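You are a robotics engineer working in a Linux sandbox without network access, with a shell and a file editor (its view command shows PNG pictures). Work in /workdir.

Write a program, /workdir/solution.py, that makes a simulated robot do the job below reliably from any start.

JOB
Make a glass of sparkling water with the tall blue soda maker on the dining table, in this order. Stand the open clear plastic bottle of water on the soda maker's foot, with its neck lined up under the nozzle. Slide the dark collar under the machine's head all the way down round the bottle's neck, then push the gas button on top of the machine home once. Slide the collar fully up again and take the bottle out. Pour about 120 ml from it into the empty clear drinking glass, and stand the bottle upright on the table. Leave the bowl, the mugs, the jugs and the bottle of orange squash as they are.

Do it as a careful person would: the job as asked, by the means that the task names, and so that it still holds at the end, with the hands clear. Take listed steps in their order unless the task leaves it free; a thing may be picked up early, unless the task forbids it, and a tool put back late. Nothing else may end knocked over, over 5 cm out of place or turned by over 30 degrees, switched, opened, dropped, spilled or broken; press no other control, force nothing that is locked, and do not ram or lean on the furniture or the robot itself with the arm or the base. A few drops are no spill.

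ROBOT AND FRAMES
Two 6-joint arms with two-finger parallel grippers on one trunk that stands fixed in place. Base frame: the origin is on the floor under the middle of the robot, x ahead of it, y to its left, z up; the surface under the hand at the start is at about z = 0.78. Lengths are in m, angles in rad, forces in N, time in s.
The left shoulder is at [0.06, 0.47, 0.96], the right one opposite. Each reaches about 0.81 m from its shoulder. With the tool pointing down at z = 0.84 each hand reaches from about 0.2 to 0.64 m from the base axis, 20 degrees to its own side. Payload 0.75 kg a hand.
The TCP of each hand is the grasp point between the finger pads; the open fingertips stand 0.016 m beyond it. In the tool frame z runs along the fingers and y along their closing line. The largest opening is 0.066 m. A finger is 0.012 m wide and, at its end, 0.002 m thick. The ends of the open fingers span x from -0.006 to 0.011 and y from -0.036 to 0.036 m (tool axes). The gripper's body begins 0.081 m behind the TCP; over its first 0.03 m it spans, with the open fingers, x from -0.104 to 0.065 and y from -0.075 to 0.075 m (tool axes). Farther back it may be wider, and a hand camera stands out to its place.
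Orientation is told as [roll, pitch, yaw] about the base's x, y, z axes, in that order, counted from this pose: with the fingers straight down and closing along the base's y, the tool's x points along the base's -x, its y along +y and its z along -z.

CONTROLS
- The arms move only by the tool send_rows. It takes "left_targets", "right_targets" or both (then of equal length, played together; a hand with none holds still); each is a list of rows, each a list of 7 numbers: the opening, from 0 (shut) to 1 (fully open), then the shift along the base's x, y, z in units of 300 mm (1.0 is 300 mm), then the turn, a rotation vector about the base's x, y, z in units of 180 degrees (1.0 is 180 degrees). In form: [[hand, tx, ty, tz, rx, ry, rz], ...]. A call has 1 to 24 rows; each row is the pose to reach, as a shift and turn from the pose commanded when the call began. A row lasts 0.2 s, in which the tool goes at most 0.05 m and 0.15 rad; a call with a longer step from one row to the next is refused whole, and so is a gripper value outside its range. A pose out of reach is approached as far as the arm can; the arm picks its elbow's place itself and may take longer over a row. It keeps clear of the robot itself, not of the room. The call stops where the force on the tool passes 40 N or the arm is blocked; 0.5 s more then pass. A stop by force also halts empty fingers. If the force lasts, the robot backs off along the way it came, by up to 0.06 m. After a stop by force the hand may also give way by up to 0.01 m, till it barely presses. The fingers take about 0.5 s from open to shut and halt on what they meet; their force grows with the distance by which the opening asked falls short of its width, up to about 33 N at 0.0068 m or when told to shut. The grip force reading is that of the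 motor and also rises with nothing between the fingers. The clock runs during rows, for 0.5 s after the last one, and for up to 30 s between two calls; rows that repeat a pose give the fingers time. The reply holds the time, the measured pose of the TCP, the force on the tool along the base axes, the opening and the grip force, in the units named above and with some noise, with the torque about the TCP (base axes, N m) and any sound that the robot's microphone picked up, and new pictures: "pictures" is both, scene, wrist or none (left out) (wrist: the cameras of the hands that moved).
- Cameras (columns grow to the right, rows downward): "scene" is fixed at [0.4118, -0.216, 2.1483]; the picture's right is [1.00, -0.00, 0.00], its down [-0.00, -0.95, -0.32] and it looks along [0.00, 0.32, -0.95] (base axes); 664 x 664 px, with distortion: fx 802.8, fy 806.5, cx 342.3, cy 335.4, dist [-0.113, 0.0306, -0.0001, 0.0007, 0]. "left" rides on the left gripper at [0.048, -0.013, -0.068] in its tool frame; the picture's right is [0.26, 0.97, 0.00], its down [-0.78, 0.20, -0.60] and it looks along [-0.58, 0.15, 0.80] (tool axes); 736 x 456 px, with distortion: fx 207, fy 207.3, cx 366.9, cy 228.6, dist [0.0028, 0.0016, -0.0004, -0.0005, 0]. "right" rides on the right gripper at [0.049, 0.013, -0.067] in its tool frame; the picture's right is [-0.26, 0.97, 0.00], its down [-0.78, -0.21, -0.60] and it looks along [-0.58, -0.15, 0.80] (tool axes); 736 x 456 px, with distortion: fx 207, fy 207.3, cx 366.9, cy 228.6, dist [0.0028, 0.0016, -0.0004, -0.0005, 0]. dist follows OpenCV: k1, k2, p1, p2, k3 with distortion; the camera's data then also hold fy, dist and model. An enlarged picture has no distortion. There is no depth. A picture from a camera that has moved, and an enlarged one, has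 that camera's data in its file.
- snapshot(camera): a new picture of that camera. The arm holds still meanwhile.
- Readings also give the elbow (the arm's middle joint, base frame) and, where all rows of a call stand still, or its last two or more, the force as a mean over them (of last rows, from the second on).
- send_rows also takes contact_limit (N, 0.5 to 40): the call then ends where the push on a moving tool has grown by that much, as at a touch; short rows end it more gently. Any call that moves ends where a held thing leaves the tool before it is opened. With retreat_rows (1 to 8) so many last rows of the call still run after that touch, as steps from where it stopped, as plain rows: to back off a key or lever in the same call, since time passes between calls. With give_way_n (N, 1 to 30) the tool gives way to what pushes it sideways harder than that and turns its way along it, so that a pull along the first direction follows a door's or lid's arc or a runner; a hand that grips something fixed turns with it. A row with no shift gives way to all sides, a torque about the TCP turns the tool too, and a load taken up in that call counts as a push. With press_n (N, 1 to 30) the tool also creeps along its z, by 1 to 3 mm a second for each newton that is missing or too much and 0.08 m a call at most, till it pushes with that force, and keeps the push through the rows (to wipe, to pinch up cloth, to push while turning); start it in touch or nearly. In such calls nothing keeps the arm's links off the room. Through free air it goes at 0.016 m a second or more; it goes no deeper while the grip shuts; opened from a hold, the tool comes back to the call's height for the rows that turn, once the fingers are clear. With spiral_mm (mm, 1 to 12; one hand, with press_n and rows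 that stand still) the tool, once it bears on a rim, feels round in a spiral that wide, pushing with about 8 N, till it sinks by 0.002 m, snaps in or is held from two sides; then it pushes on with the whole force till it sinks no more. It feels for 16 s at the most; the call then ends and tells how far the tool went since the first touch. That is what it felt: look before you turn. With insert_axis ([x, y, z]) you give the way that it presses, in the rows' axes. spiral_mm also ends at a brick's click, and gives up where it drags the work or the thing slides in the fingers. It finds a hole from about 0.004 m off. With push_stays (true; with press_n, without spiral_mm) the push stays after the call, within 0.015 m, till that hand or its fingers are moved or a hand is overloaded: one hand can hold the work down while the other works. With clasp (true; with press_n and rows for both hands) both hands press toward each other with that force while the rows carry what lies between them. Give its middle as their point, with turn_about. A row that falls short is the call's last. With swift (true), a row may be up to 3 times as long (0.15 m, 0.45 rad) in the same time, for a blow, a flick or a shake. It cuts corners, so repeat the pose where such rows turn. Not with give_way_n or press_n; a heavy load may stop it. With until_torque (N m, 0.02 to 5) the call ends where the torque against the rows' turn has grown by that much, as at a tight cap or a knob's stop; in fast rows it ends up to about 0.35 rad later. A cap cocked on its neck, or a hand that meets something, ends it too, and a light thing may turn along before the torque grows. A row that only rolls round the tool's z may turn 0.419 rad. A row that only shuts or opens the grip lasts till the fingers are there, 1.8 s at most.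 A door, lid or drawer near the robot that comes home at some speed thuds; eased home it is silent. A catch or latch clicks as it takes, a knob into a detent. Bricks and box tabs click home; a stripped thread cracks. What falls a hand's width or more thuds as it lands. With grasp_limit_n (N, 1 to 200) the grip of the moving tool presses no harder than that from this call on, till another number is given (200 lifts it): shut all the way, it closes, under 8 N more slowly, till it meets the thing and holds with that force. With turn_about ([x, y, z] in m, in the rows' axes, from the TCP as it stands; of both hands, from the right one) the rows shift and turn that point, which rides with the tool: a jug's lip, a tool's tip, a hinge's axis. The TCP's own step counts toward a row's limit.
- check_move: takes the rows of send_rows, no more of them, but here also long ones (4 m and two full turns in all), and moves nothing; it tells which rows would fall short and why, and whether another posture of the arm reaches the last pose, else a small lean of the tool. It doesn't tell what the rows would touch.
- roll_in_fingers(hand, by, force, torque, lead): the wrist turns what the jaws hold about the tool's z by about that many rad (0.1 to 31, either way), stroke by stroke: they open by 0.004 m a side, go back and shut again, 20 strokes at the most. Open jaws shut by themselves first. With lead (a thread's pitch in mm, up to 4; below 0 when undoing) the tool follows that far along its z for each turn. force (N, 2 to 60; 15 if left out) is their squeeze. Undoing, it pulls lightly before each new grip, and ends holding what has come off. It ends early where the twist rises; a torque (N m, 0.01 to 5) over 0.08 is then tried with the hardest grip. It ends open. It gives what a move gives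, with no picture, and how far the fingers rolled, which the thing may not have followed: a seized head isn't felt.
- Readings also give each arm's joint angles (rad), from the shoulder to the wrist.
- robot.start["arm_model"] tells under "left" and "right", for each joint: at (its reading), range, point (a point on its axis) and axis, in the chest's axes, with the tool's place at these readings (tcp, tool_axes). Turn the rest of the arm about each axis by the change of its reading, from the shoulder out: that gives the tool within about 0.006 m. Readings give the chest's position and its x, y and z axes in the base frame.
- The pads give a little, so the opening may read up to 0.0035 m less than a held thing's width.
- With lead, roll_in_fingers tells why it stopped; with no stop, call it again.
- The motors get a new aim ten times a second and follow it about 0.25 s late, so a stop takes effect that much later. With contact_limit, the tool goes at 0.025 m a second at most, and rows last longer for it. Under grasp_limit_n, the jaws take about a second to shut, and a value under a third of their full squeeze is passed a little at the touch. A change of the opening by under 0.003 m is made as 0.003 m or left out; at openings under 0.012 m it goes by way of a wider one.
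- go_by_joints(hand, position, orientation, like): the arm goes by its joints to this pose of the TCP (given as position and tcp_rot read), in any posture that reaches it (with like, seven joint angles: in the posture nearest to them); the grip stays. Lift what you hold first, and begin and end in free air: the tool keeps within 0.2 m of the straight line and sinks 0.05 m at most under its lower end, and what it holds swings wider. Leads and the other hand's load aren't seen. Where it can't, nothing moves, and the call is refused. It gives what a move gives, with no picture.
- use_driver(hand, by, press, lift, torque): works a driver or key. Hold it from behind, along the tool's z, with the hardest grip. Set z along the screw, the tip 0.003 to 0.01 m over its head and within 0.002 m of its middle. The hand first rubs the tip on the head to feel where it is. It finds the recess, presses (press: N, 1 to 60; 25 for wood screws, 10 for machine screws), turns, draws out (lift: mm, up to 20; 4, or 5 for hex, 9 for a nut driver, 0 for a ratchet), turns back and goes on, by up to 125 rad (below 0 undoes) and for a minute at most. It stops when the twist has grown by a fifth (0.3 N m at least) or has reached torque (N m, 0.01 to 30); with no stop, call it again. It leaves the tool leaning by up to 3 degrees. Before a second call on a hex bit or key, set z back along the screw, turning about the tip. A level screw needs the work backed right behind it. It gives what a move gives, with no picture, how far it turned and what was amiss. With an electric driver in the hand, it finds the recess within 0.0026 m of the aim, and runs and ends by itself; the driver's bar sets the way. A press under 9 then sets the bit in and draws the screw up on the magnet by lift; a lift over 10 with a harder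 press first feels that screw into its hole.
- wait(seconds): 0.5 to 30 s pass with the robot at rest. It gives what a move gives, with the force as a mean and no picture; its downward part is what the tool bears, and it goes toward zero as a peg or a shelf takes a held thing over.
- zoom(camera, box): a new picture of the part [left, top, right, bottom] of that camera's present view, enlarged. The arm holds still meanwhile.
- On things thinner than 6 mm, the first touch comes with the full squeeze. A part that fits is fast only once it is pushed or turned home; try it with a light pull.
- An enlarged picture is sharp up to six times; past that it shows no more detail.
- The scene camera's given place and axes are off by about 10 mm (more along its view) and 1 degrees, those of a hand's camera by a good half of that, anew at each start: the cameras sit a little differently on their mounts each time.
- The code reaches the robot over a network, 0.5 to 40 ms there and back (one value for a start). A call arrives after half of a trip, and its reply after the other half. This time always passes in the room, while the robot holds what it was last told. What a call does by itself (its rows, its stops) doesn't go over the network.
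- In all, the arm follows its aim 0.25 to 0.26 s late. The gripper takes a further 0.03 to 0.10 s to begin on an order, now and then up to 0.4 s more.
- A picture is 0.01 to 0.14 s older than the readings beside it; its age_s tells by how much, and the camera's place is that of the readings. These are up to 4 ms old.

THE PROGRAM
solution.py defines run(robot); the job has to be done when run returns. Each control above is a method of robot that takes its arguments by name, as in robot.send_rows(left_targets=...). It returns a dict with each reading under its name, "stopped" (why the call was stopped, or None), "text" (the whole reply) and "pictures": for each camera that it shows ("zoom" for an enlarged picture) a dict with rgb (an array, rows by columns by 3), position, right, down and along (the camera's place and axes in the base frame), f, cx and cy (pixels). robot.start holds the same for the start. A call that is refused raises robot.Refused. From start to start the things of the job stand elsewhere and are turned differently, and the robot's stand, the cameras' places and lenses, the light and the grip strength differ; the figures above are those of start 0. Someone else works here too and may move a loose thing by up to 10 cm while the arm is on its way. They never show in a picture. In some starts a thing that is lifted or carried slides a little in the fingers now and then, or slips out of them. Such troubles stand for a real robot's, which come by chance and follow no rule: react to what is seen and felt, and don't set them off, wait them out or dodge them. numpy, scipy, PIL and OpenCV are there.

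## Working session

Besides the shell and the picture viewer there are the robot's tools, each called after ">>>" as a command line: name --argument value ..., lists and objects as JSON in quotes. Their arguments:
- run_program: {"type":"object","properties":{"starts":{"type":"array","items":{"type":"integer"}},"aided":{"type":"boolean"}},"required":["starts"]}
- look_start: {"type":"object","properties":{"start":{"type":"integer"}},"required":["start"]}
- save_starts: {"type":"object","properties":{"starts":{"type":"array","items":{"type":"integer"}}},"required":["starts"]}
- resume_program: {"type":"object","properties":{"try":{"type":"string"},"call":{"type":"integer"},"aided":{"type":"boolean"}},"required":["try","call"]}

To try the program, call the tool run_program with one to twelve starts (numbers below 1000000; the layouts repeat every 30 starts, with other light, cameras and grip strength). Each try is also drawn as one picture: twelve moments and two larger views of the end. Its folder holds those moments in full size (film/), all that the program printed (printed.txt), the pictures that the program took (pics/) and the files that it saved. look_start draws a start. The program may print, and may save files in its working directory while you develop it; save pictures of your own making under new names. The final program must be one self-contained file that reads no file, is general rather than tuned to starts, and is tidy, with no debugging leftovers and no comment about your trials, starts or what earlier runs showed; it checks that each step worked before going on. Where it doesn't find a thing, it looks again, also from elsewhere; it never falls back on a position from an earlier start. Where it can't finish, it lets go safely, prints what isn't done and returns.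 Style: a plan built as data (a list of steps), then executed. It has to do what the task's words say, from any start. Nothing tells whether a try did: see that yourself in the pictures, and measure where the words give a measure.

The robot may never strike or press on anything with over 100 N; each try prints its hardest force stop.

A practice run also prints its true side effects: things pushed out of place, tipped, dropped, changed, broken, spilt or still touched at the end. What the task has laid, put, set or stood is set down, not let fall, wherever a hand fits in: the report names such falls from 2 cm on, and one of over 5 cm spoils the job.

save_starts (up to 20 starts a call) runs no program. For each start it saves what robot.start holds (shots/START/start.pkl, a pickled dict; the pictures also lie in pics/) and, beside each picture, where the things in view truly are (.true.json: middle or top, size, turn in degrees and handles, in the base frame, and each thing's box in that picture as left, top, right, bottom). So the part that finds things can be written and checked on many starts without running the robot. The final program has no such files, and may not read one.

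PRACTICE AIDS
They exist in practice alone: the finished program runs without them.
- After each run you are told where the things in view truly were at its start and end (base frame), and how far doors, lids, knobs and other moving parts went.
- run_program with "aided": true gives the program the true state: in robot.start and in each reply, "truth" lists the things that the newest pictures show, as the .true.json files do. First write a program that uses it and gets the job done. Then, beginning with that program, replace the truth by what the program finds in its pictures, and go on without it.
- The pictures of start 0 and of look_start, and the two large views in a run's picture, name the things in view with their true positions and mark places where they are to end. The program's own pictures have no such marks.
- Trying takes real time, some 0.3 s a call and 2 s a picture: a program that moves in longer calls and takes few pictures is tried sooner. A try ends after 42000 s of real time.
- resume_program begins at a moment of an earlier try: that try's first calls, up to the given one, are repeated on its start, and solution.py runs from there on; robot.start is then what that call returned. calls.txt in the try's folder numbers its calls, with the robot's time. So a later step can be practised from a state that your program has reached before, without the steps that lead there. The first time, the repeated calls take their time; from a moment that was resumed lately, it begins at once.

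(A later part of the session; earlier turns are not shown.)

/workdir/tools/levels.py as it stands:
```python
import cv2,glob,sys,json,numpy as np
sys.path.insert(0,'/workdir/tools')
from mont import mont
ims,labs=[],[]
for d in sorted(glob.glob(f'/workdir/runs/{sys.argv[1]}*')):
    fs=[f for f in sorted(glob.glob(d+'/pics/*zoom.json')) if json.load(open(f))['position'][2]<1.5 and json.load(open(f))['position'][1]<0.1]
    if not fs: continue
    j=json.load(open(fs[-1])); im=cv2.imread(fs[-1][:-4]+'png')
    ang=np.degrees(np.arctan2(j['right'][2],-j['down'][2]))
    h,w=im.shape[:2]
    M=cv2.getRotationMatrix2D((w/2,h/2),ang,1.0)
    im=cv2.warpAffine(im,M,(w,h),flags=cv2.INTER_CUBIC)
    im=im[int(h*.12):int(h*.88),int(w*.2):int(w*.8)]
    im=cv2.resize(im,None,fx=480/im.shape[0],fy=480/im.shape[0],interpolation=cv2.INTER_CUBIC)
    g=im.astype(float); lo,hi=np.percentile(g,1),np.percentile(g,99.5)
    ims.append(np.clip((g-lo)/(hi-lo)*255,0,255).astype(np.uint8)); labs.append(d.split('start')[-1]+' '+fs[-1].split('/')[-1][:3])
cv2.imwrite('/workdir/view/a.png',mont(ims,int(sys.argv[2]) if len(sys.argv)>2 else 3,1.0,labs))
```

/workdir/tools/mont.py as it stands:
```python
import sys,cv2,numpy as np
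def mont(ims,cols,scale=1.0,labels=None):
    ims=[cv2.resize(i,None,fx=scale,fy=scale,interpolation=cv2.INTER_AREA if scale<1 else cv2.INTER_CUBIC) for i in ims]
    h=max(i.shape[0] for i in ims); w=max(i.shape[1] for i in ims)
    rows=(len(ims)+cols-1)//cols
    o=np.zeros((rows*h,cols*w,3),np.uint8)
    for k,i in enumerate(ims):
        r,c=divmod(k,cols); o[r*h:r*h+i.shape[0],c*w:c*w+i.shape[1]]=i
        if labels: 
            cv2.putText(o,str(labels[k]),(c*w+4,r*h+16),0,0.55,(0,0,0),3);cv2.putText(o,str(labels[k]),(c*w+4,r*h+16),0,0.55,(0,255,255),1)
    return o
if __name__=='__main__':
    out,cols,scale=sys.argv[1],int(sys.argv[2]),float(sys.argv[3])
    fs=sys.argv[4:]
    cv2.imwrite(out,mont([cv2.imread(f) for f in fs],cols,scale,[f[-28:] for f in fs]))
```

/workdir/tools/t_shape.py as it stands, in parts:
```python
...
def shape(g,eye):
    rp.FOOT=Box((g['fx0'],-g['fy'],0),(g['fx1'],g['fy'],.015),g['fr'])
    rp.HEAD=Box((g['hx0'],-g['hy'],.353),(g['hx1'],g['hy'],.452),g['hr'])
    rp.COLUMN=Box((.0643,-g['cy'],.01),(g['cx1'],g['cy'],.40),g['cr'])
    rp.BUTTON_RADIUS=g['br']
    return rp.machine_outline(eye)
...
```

```bash
cd /workdir && python3 tools/levels.py 035 4 && python3 -c "
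import cv2
a=cv2.imread('view/a.png'); cv2.imwrite('view/a.png',cv2.resize(a,None,fx=0.8,fy=0.8,interpolation=cv2.INTER_AREA))" && ls runs/035_start134/film && python3 - <<'E'
import cv2,glob,sys
sys.path.insert(0,'tools')
from mont import mont
ds=sorted(glob.glob('runs/034*'))+sorted(glob.glob('runs/035*'))
cv2.imwrite('view/b.png',mont([cv2.imread(d+'/film.png')[660:1000,120:520] for d in ds],6,0.8,[d[-3:] for d in ds]))
E
```

```text
00_0s.png
01_12s.png
02_35s.png
03_58s.png
04_79s.png
05_102s.png
06_138s.png
07_167s.png
08_208s.png
09_242s.png
10_306s.png
11_376s.png
```

View /workdir/view/a.png

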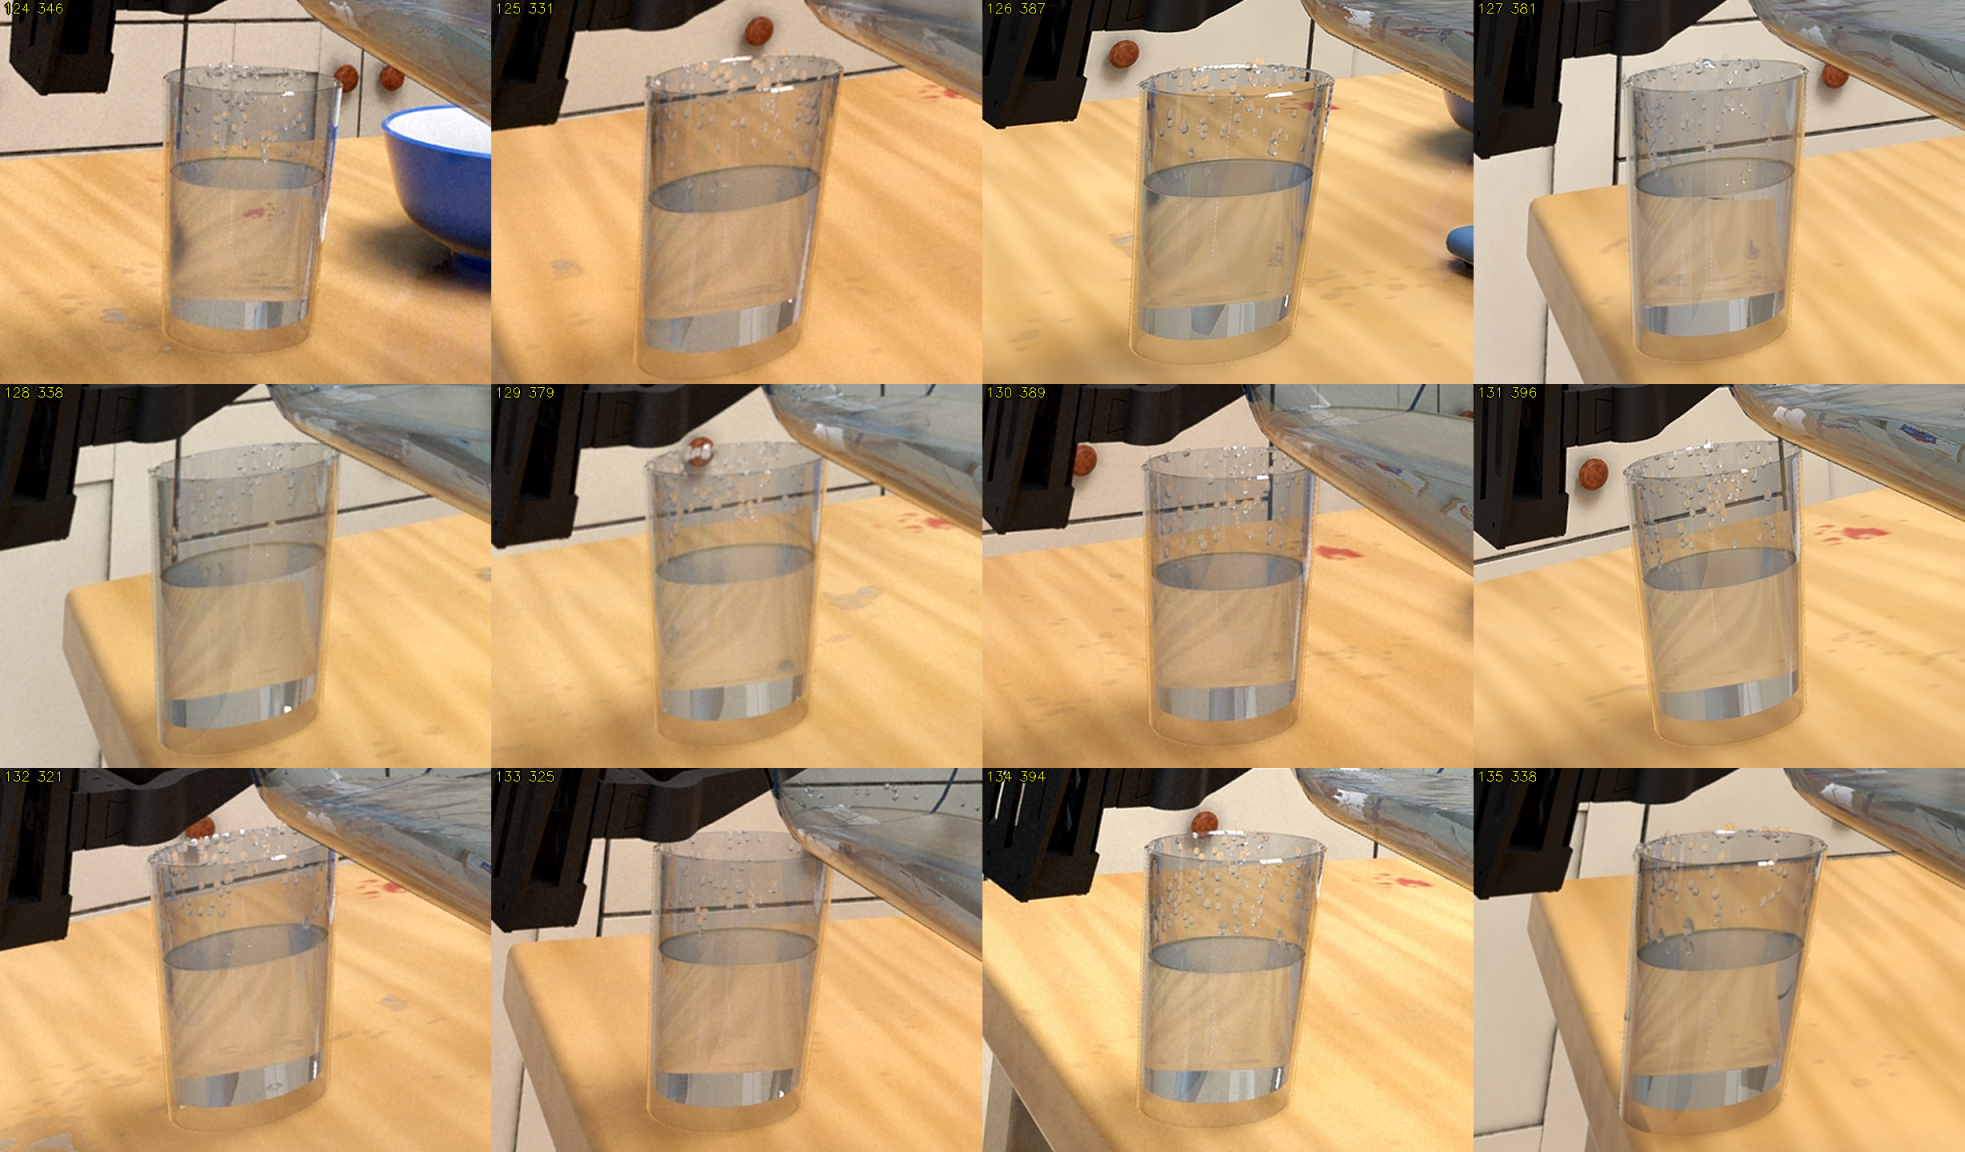

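View /workdir/view/b.png

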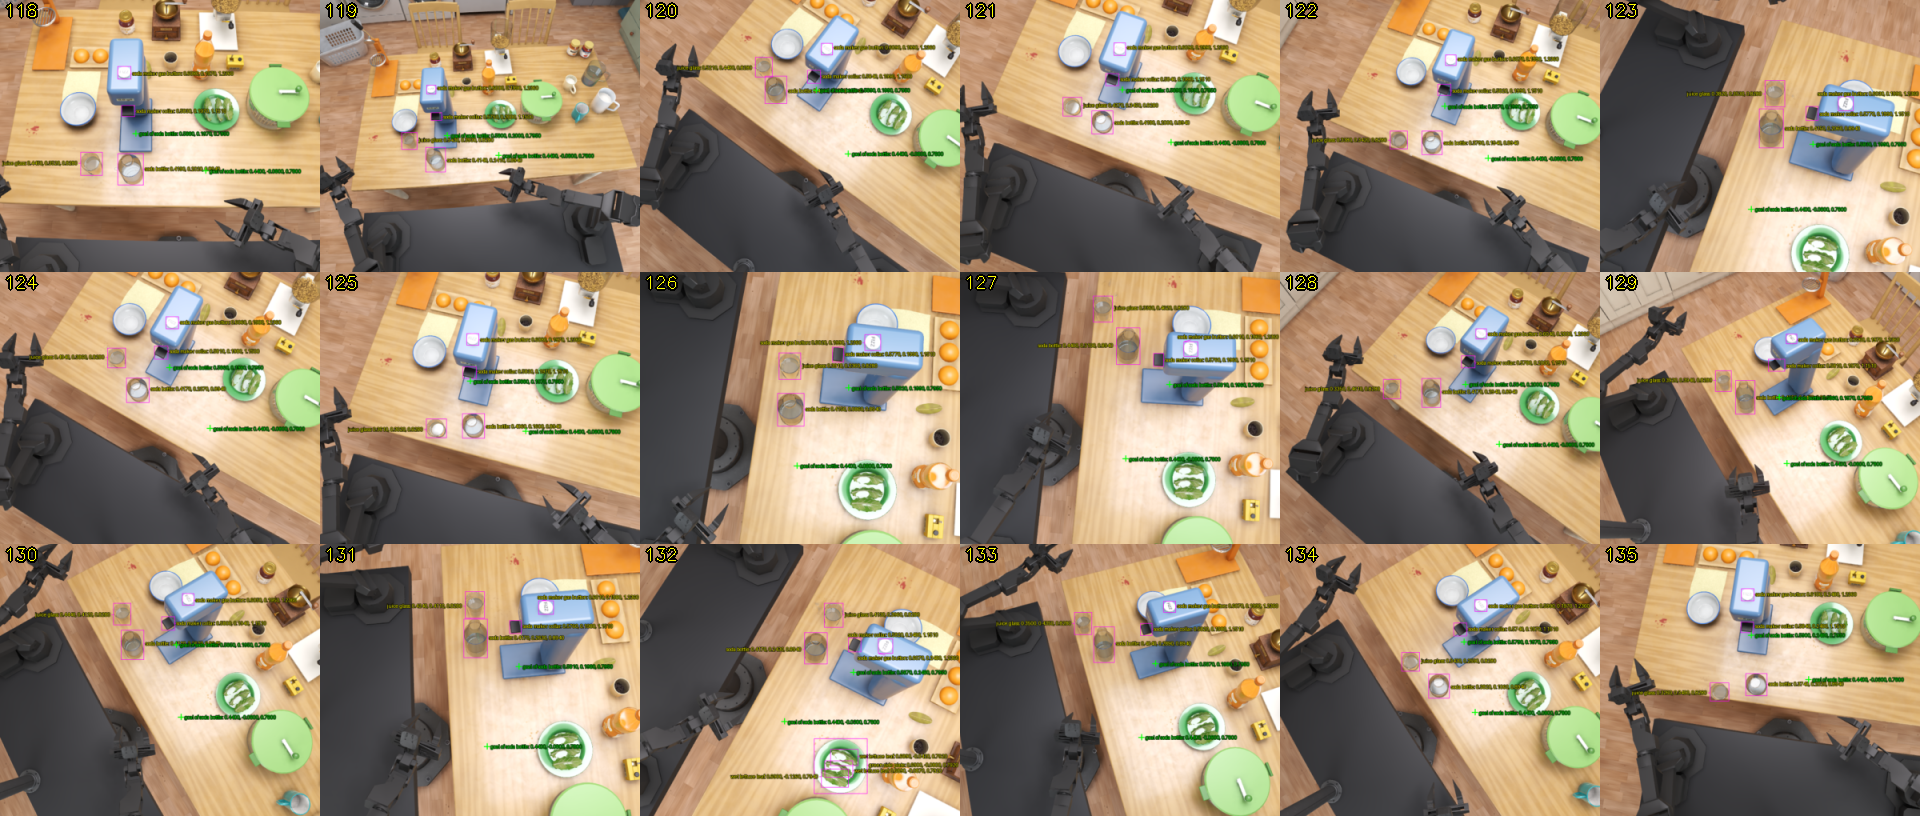

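```bash
cd /workdir && head -40 runs/035_start134/calls.txt | awk '{printf "%s:%s:%s ",$1,$2,$4}'; echo; ls runs/035_start134/pics | grep png | head -26 | tr '\n' ' '; python3 - <<'E'
import cv2,glob,sys
sys.path.insert(0,'tools')
from mont import mont
fs=sorted(glob.glob('runs/035_start134/pics/*.png'))
fs=[f for f in fs if 3<int(f.split('/')[-1][:3])<50][:20]
ims=[cv2.imread(f) for f in fs]
ims=[cv2.resize(i,None,fx=380/max(i.shape[:2]),fy=380/max(i.shape[:2]),interpolation=cv2.INTER_AREA) for i in ims]
cv2.imwrite('view/a.png',mont(ims,5,1.0,[f.split('/')[-1] for f in fs]))
E
```

```text
1:0.4:snapshot 2:4.1:go_by_joints 3:4.2:snapshot 4:4.2:zoom 5:4.6:zoom 6:5.0:snapshot 7:5.0:zoom 8:5.3:zoom 9:5.6:zoom 10:5.9:zoom 11:6.2:zoom 12:6.5:zoom 13:6.8:zoom 14:7.1:zoom 15:7.4:zoom 16:7.7:zoom 17:8.8:go_by_joints 18:11.6:go_by_joints 19:11.6:snapshot 20:11.6:zoom 21:11.9:zoom 22:12.2:zoom 23:12.5:zoom 24:12.8:zoom 25:13.1:zoom 26:13.4:zoom 27:13.8:zoom 28:14.1:zoom 29:14.4:zoom 30:14.8:snapshot 31:15.1:zoom 32:18.3:go_by_joints 33:18.3:snapshot 34:18.7:zoom 35:19.9:go_by_joints 36:21.1:go_by_joints 37:23.2:send_rows 38:24.4:send_rows 39:24.4:zoom 40:24.8:snapshot 
000_left.png 000_right.png 000_scene.png 001_scene.png 003_scene.png 004_zoom.png 005_zoom.png 006_scene.png 007_zoom.png 008_zoom.png 009_zoom.png 010_zoom.png 011_zoom.png 012_zoom.png 013_zoom.png 014_zoom.png 015_zoom.png 016_zoom.png 020_scene.png 021_zoom.png 022_zoom.png 023_zoom.png 024_zoom.png 025_zoom.png 026_zoom.png 027_zoom.png 
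```

View /workdir/view/a.png

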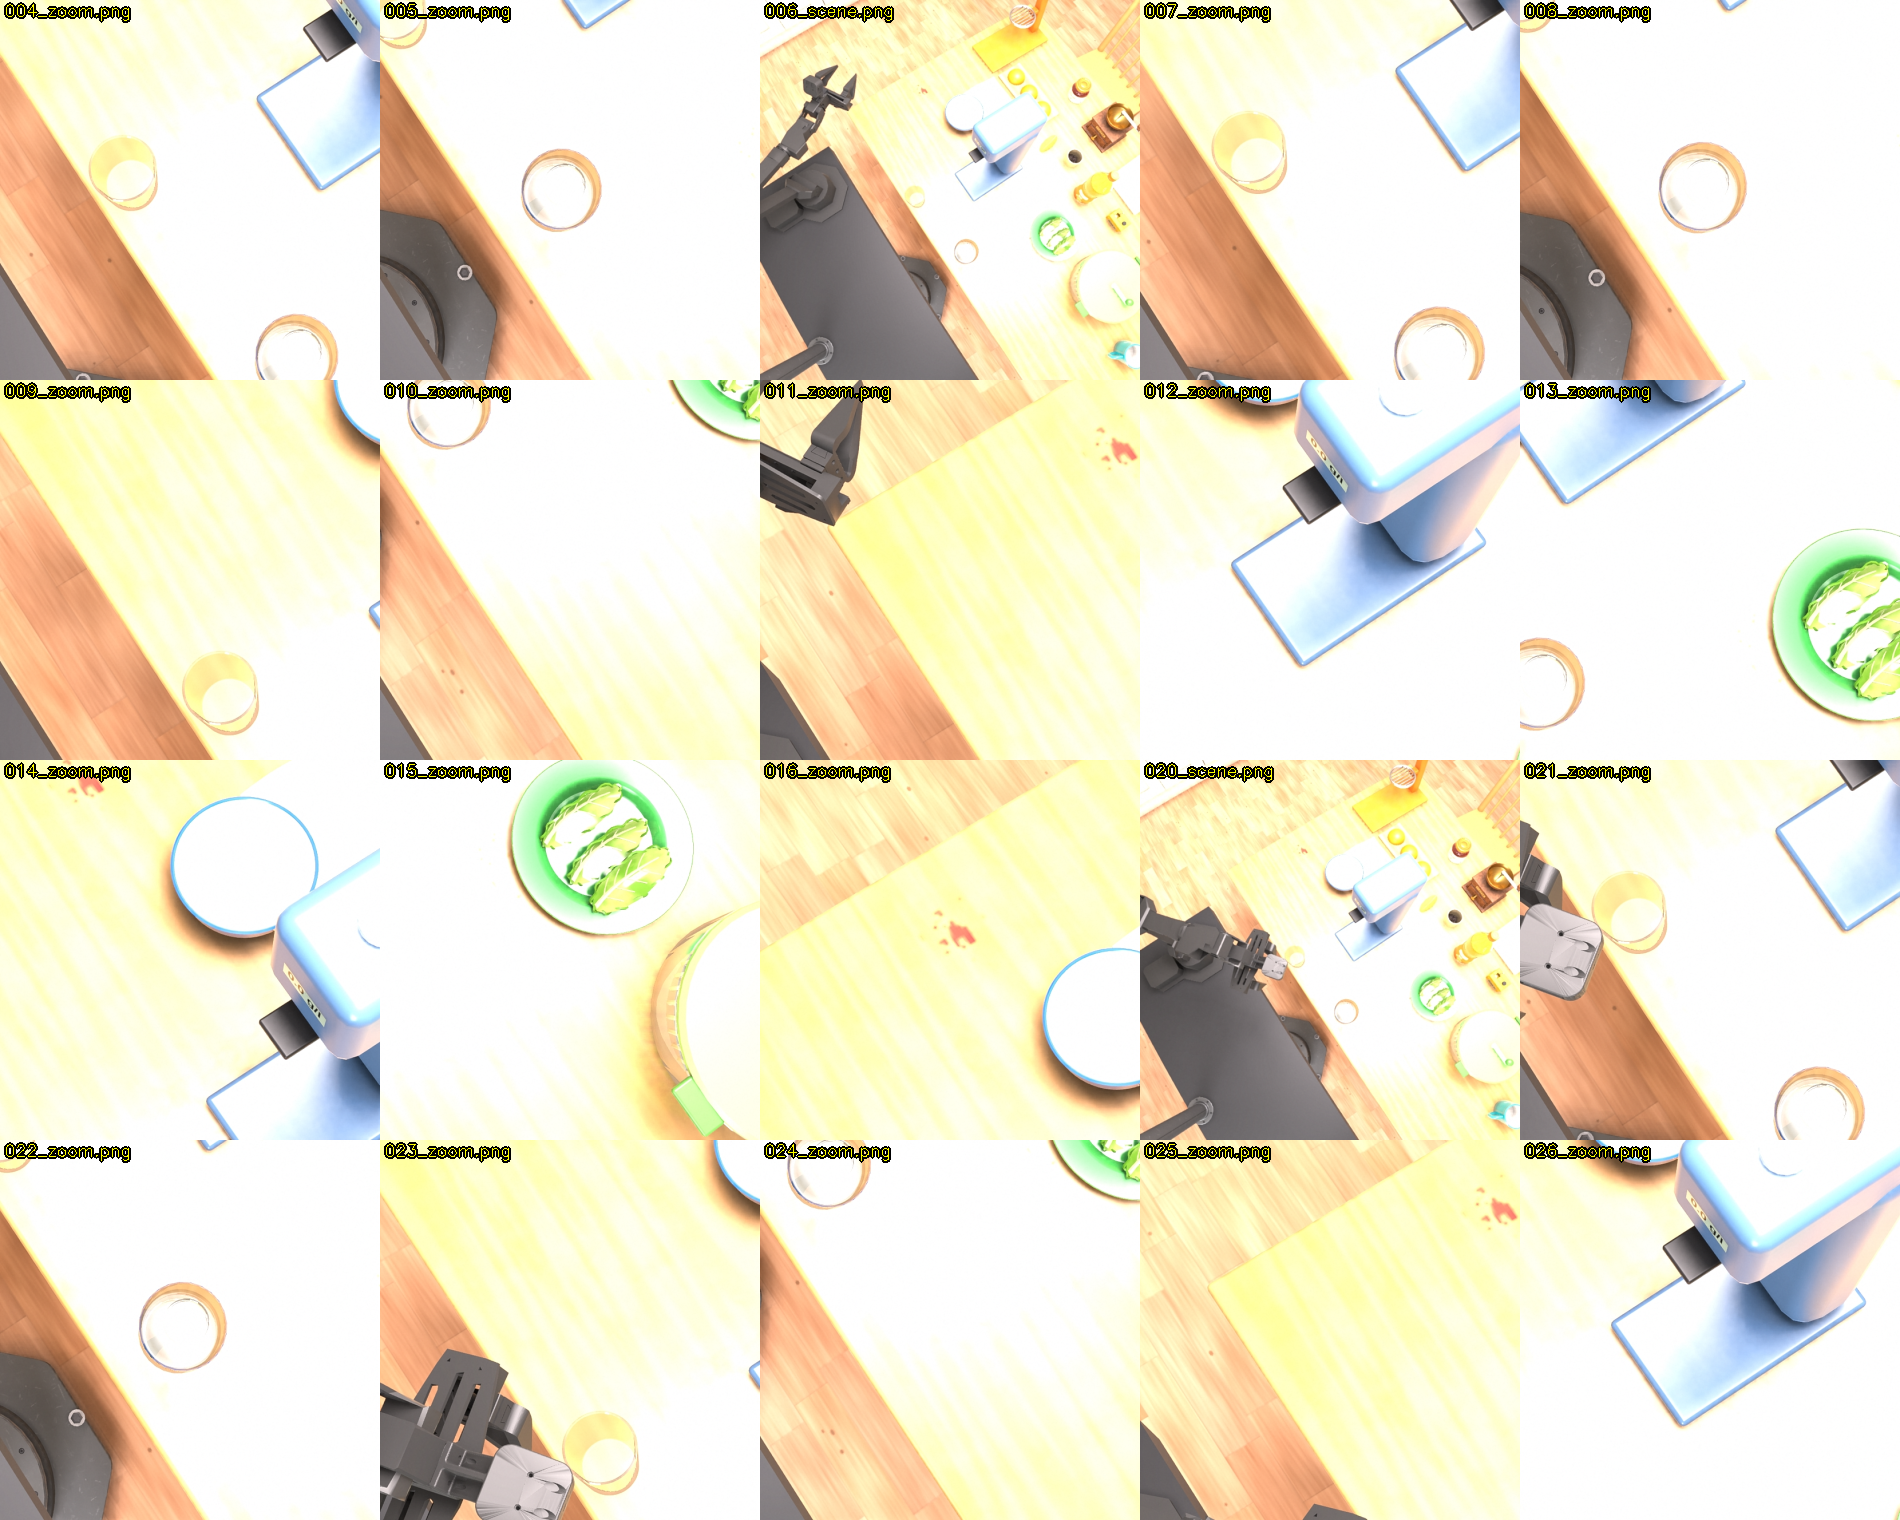

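```bash
cd /workdir && sed -n 30,75p runs/035_start134/calls.txt | awk '{printf "%s:%s:%s ",$1,$2,$4}'; python3 - <<'E'
import cv2,glob,sys
sys.path.insert(0,'tools')
from mont import mont
fs=sorted(glob.glob('runs/035_start134/pics/*.png'))
fs=[f for f in fs if 31<int(f.split('/')[-1][:3])<80][:16]
ims=[cv2.imread(f) for f in fs]
ims=[cv2.resize(i,None,fx=min(460/i.shape[1],330/i.shape[0]),fy=min(460/i.shape[1],330/i.shape[0]),interpolation=cv2.INTER_AREA) for i in ims]
cv2.imwrite('view/a.png',mont(ims,4,1.0,[f.split('/')[-1] for f in fs]))
E
```

```text
30:14.8:snapshot 31:15.1:zoom 32:18.3:go_by_joints 33:18.3:snapshot 34:18.7:zoom 35:19.9:go_by_joints 36:21.1:go_by_joints 37:23.2:send_rows 38:24.4:send_rows 39:24.4:zoom 40:24.8:snapshot 41:27.4:send_rows 42:28.4:send_rows 43:28.4:zoom 44:28.8:snapshot 45:30.3:send_rows 46:31.4:send_rows 47:32.7:send_rows 48:32.7:snapshot 49:35.4:send_rows 50:37.1:go_by_joints 51:39.5:go_by_joints 52:39.5:zoom 53:39.8:snapshot 54:40.5:zoom 55:42.8:go_by_joints 56:42.8:snapshot 57:43.2:zoom 58:44.5:go_by_joints 59:45.7:go_by_joints 60:47.9:send_rows 61:49.0:send_rows 62:49.0:zoom 63:49.4:snapshot 64:51.9:send_rows 65:52.9:send_rows 66:52.9:zoom 67:53.2:snapshot 68:54.8:send_rows 69:56.0:send_rows 70:56.0:snapshot 71:57.6:send_rows 72:58.8:send_rows 73:58.8:snapshot 74:60.2:send_rows 75:61.1:send_rows 
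```

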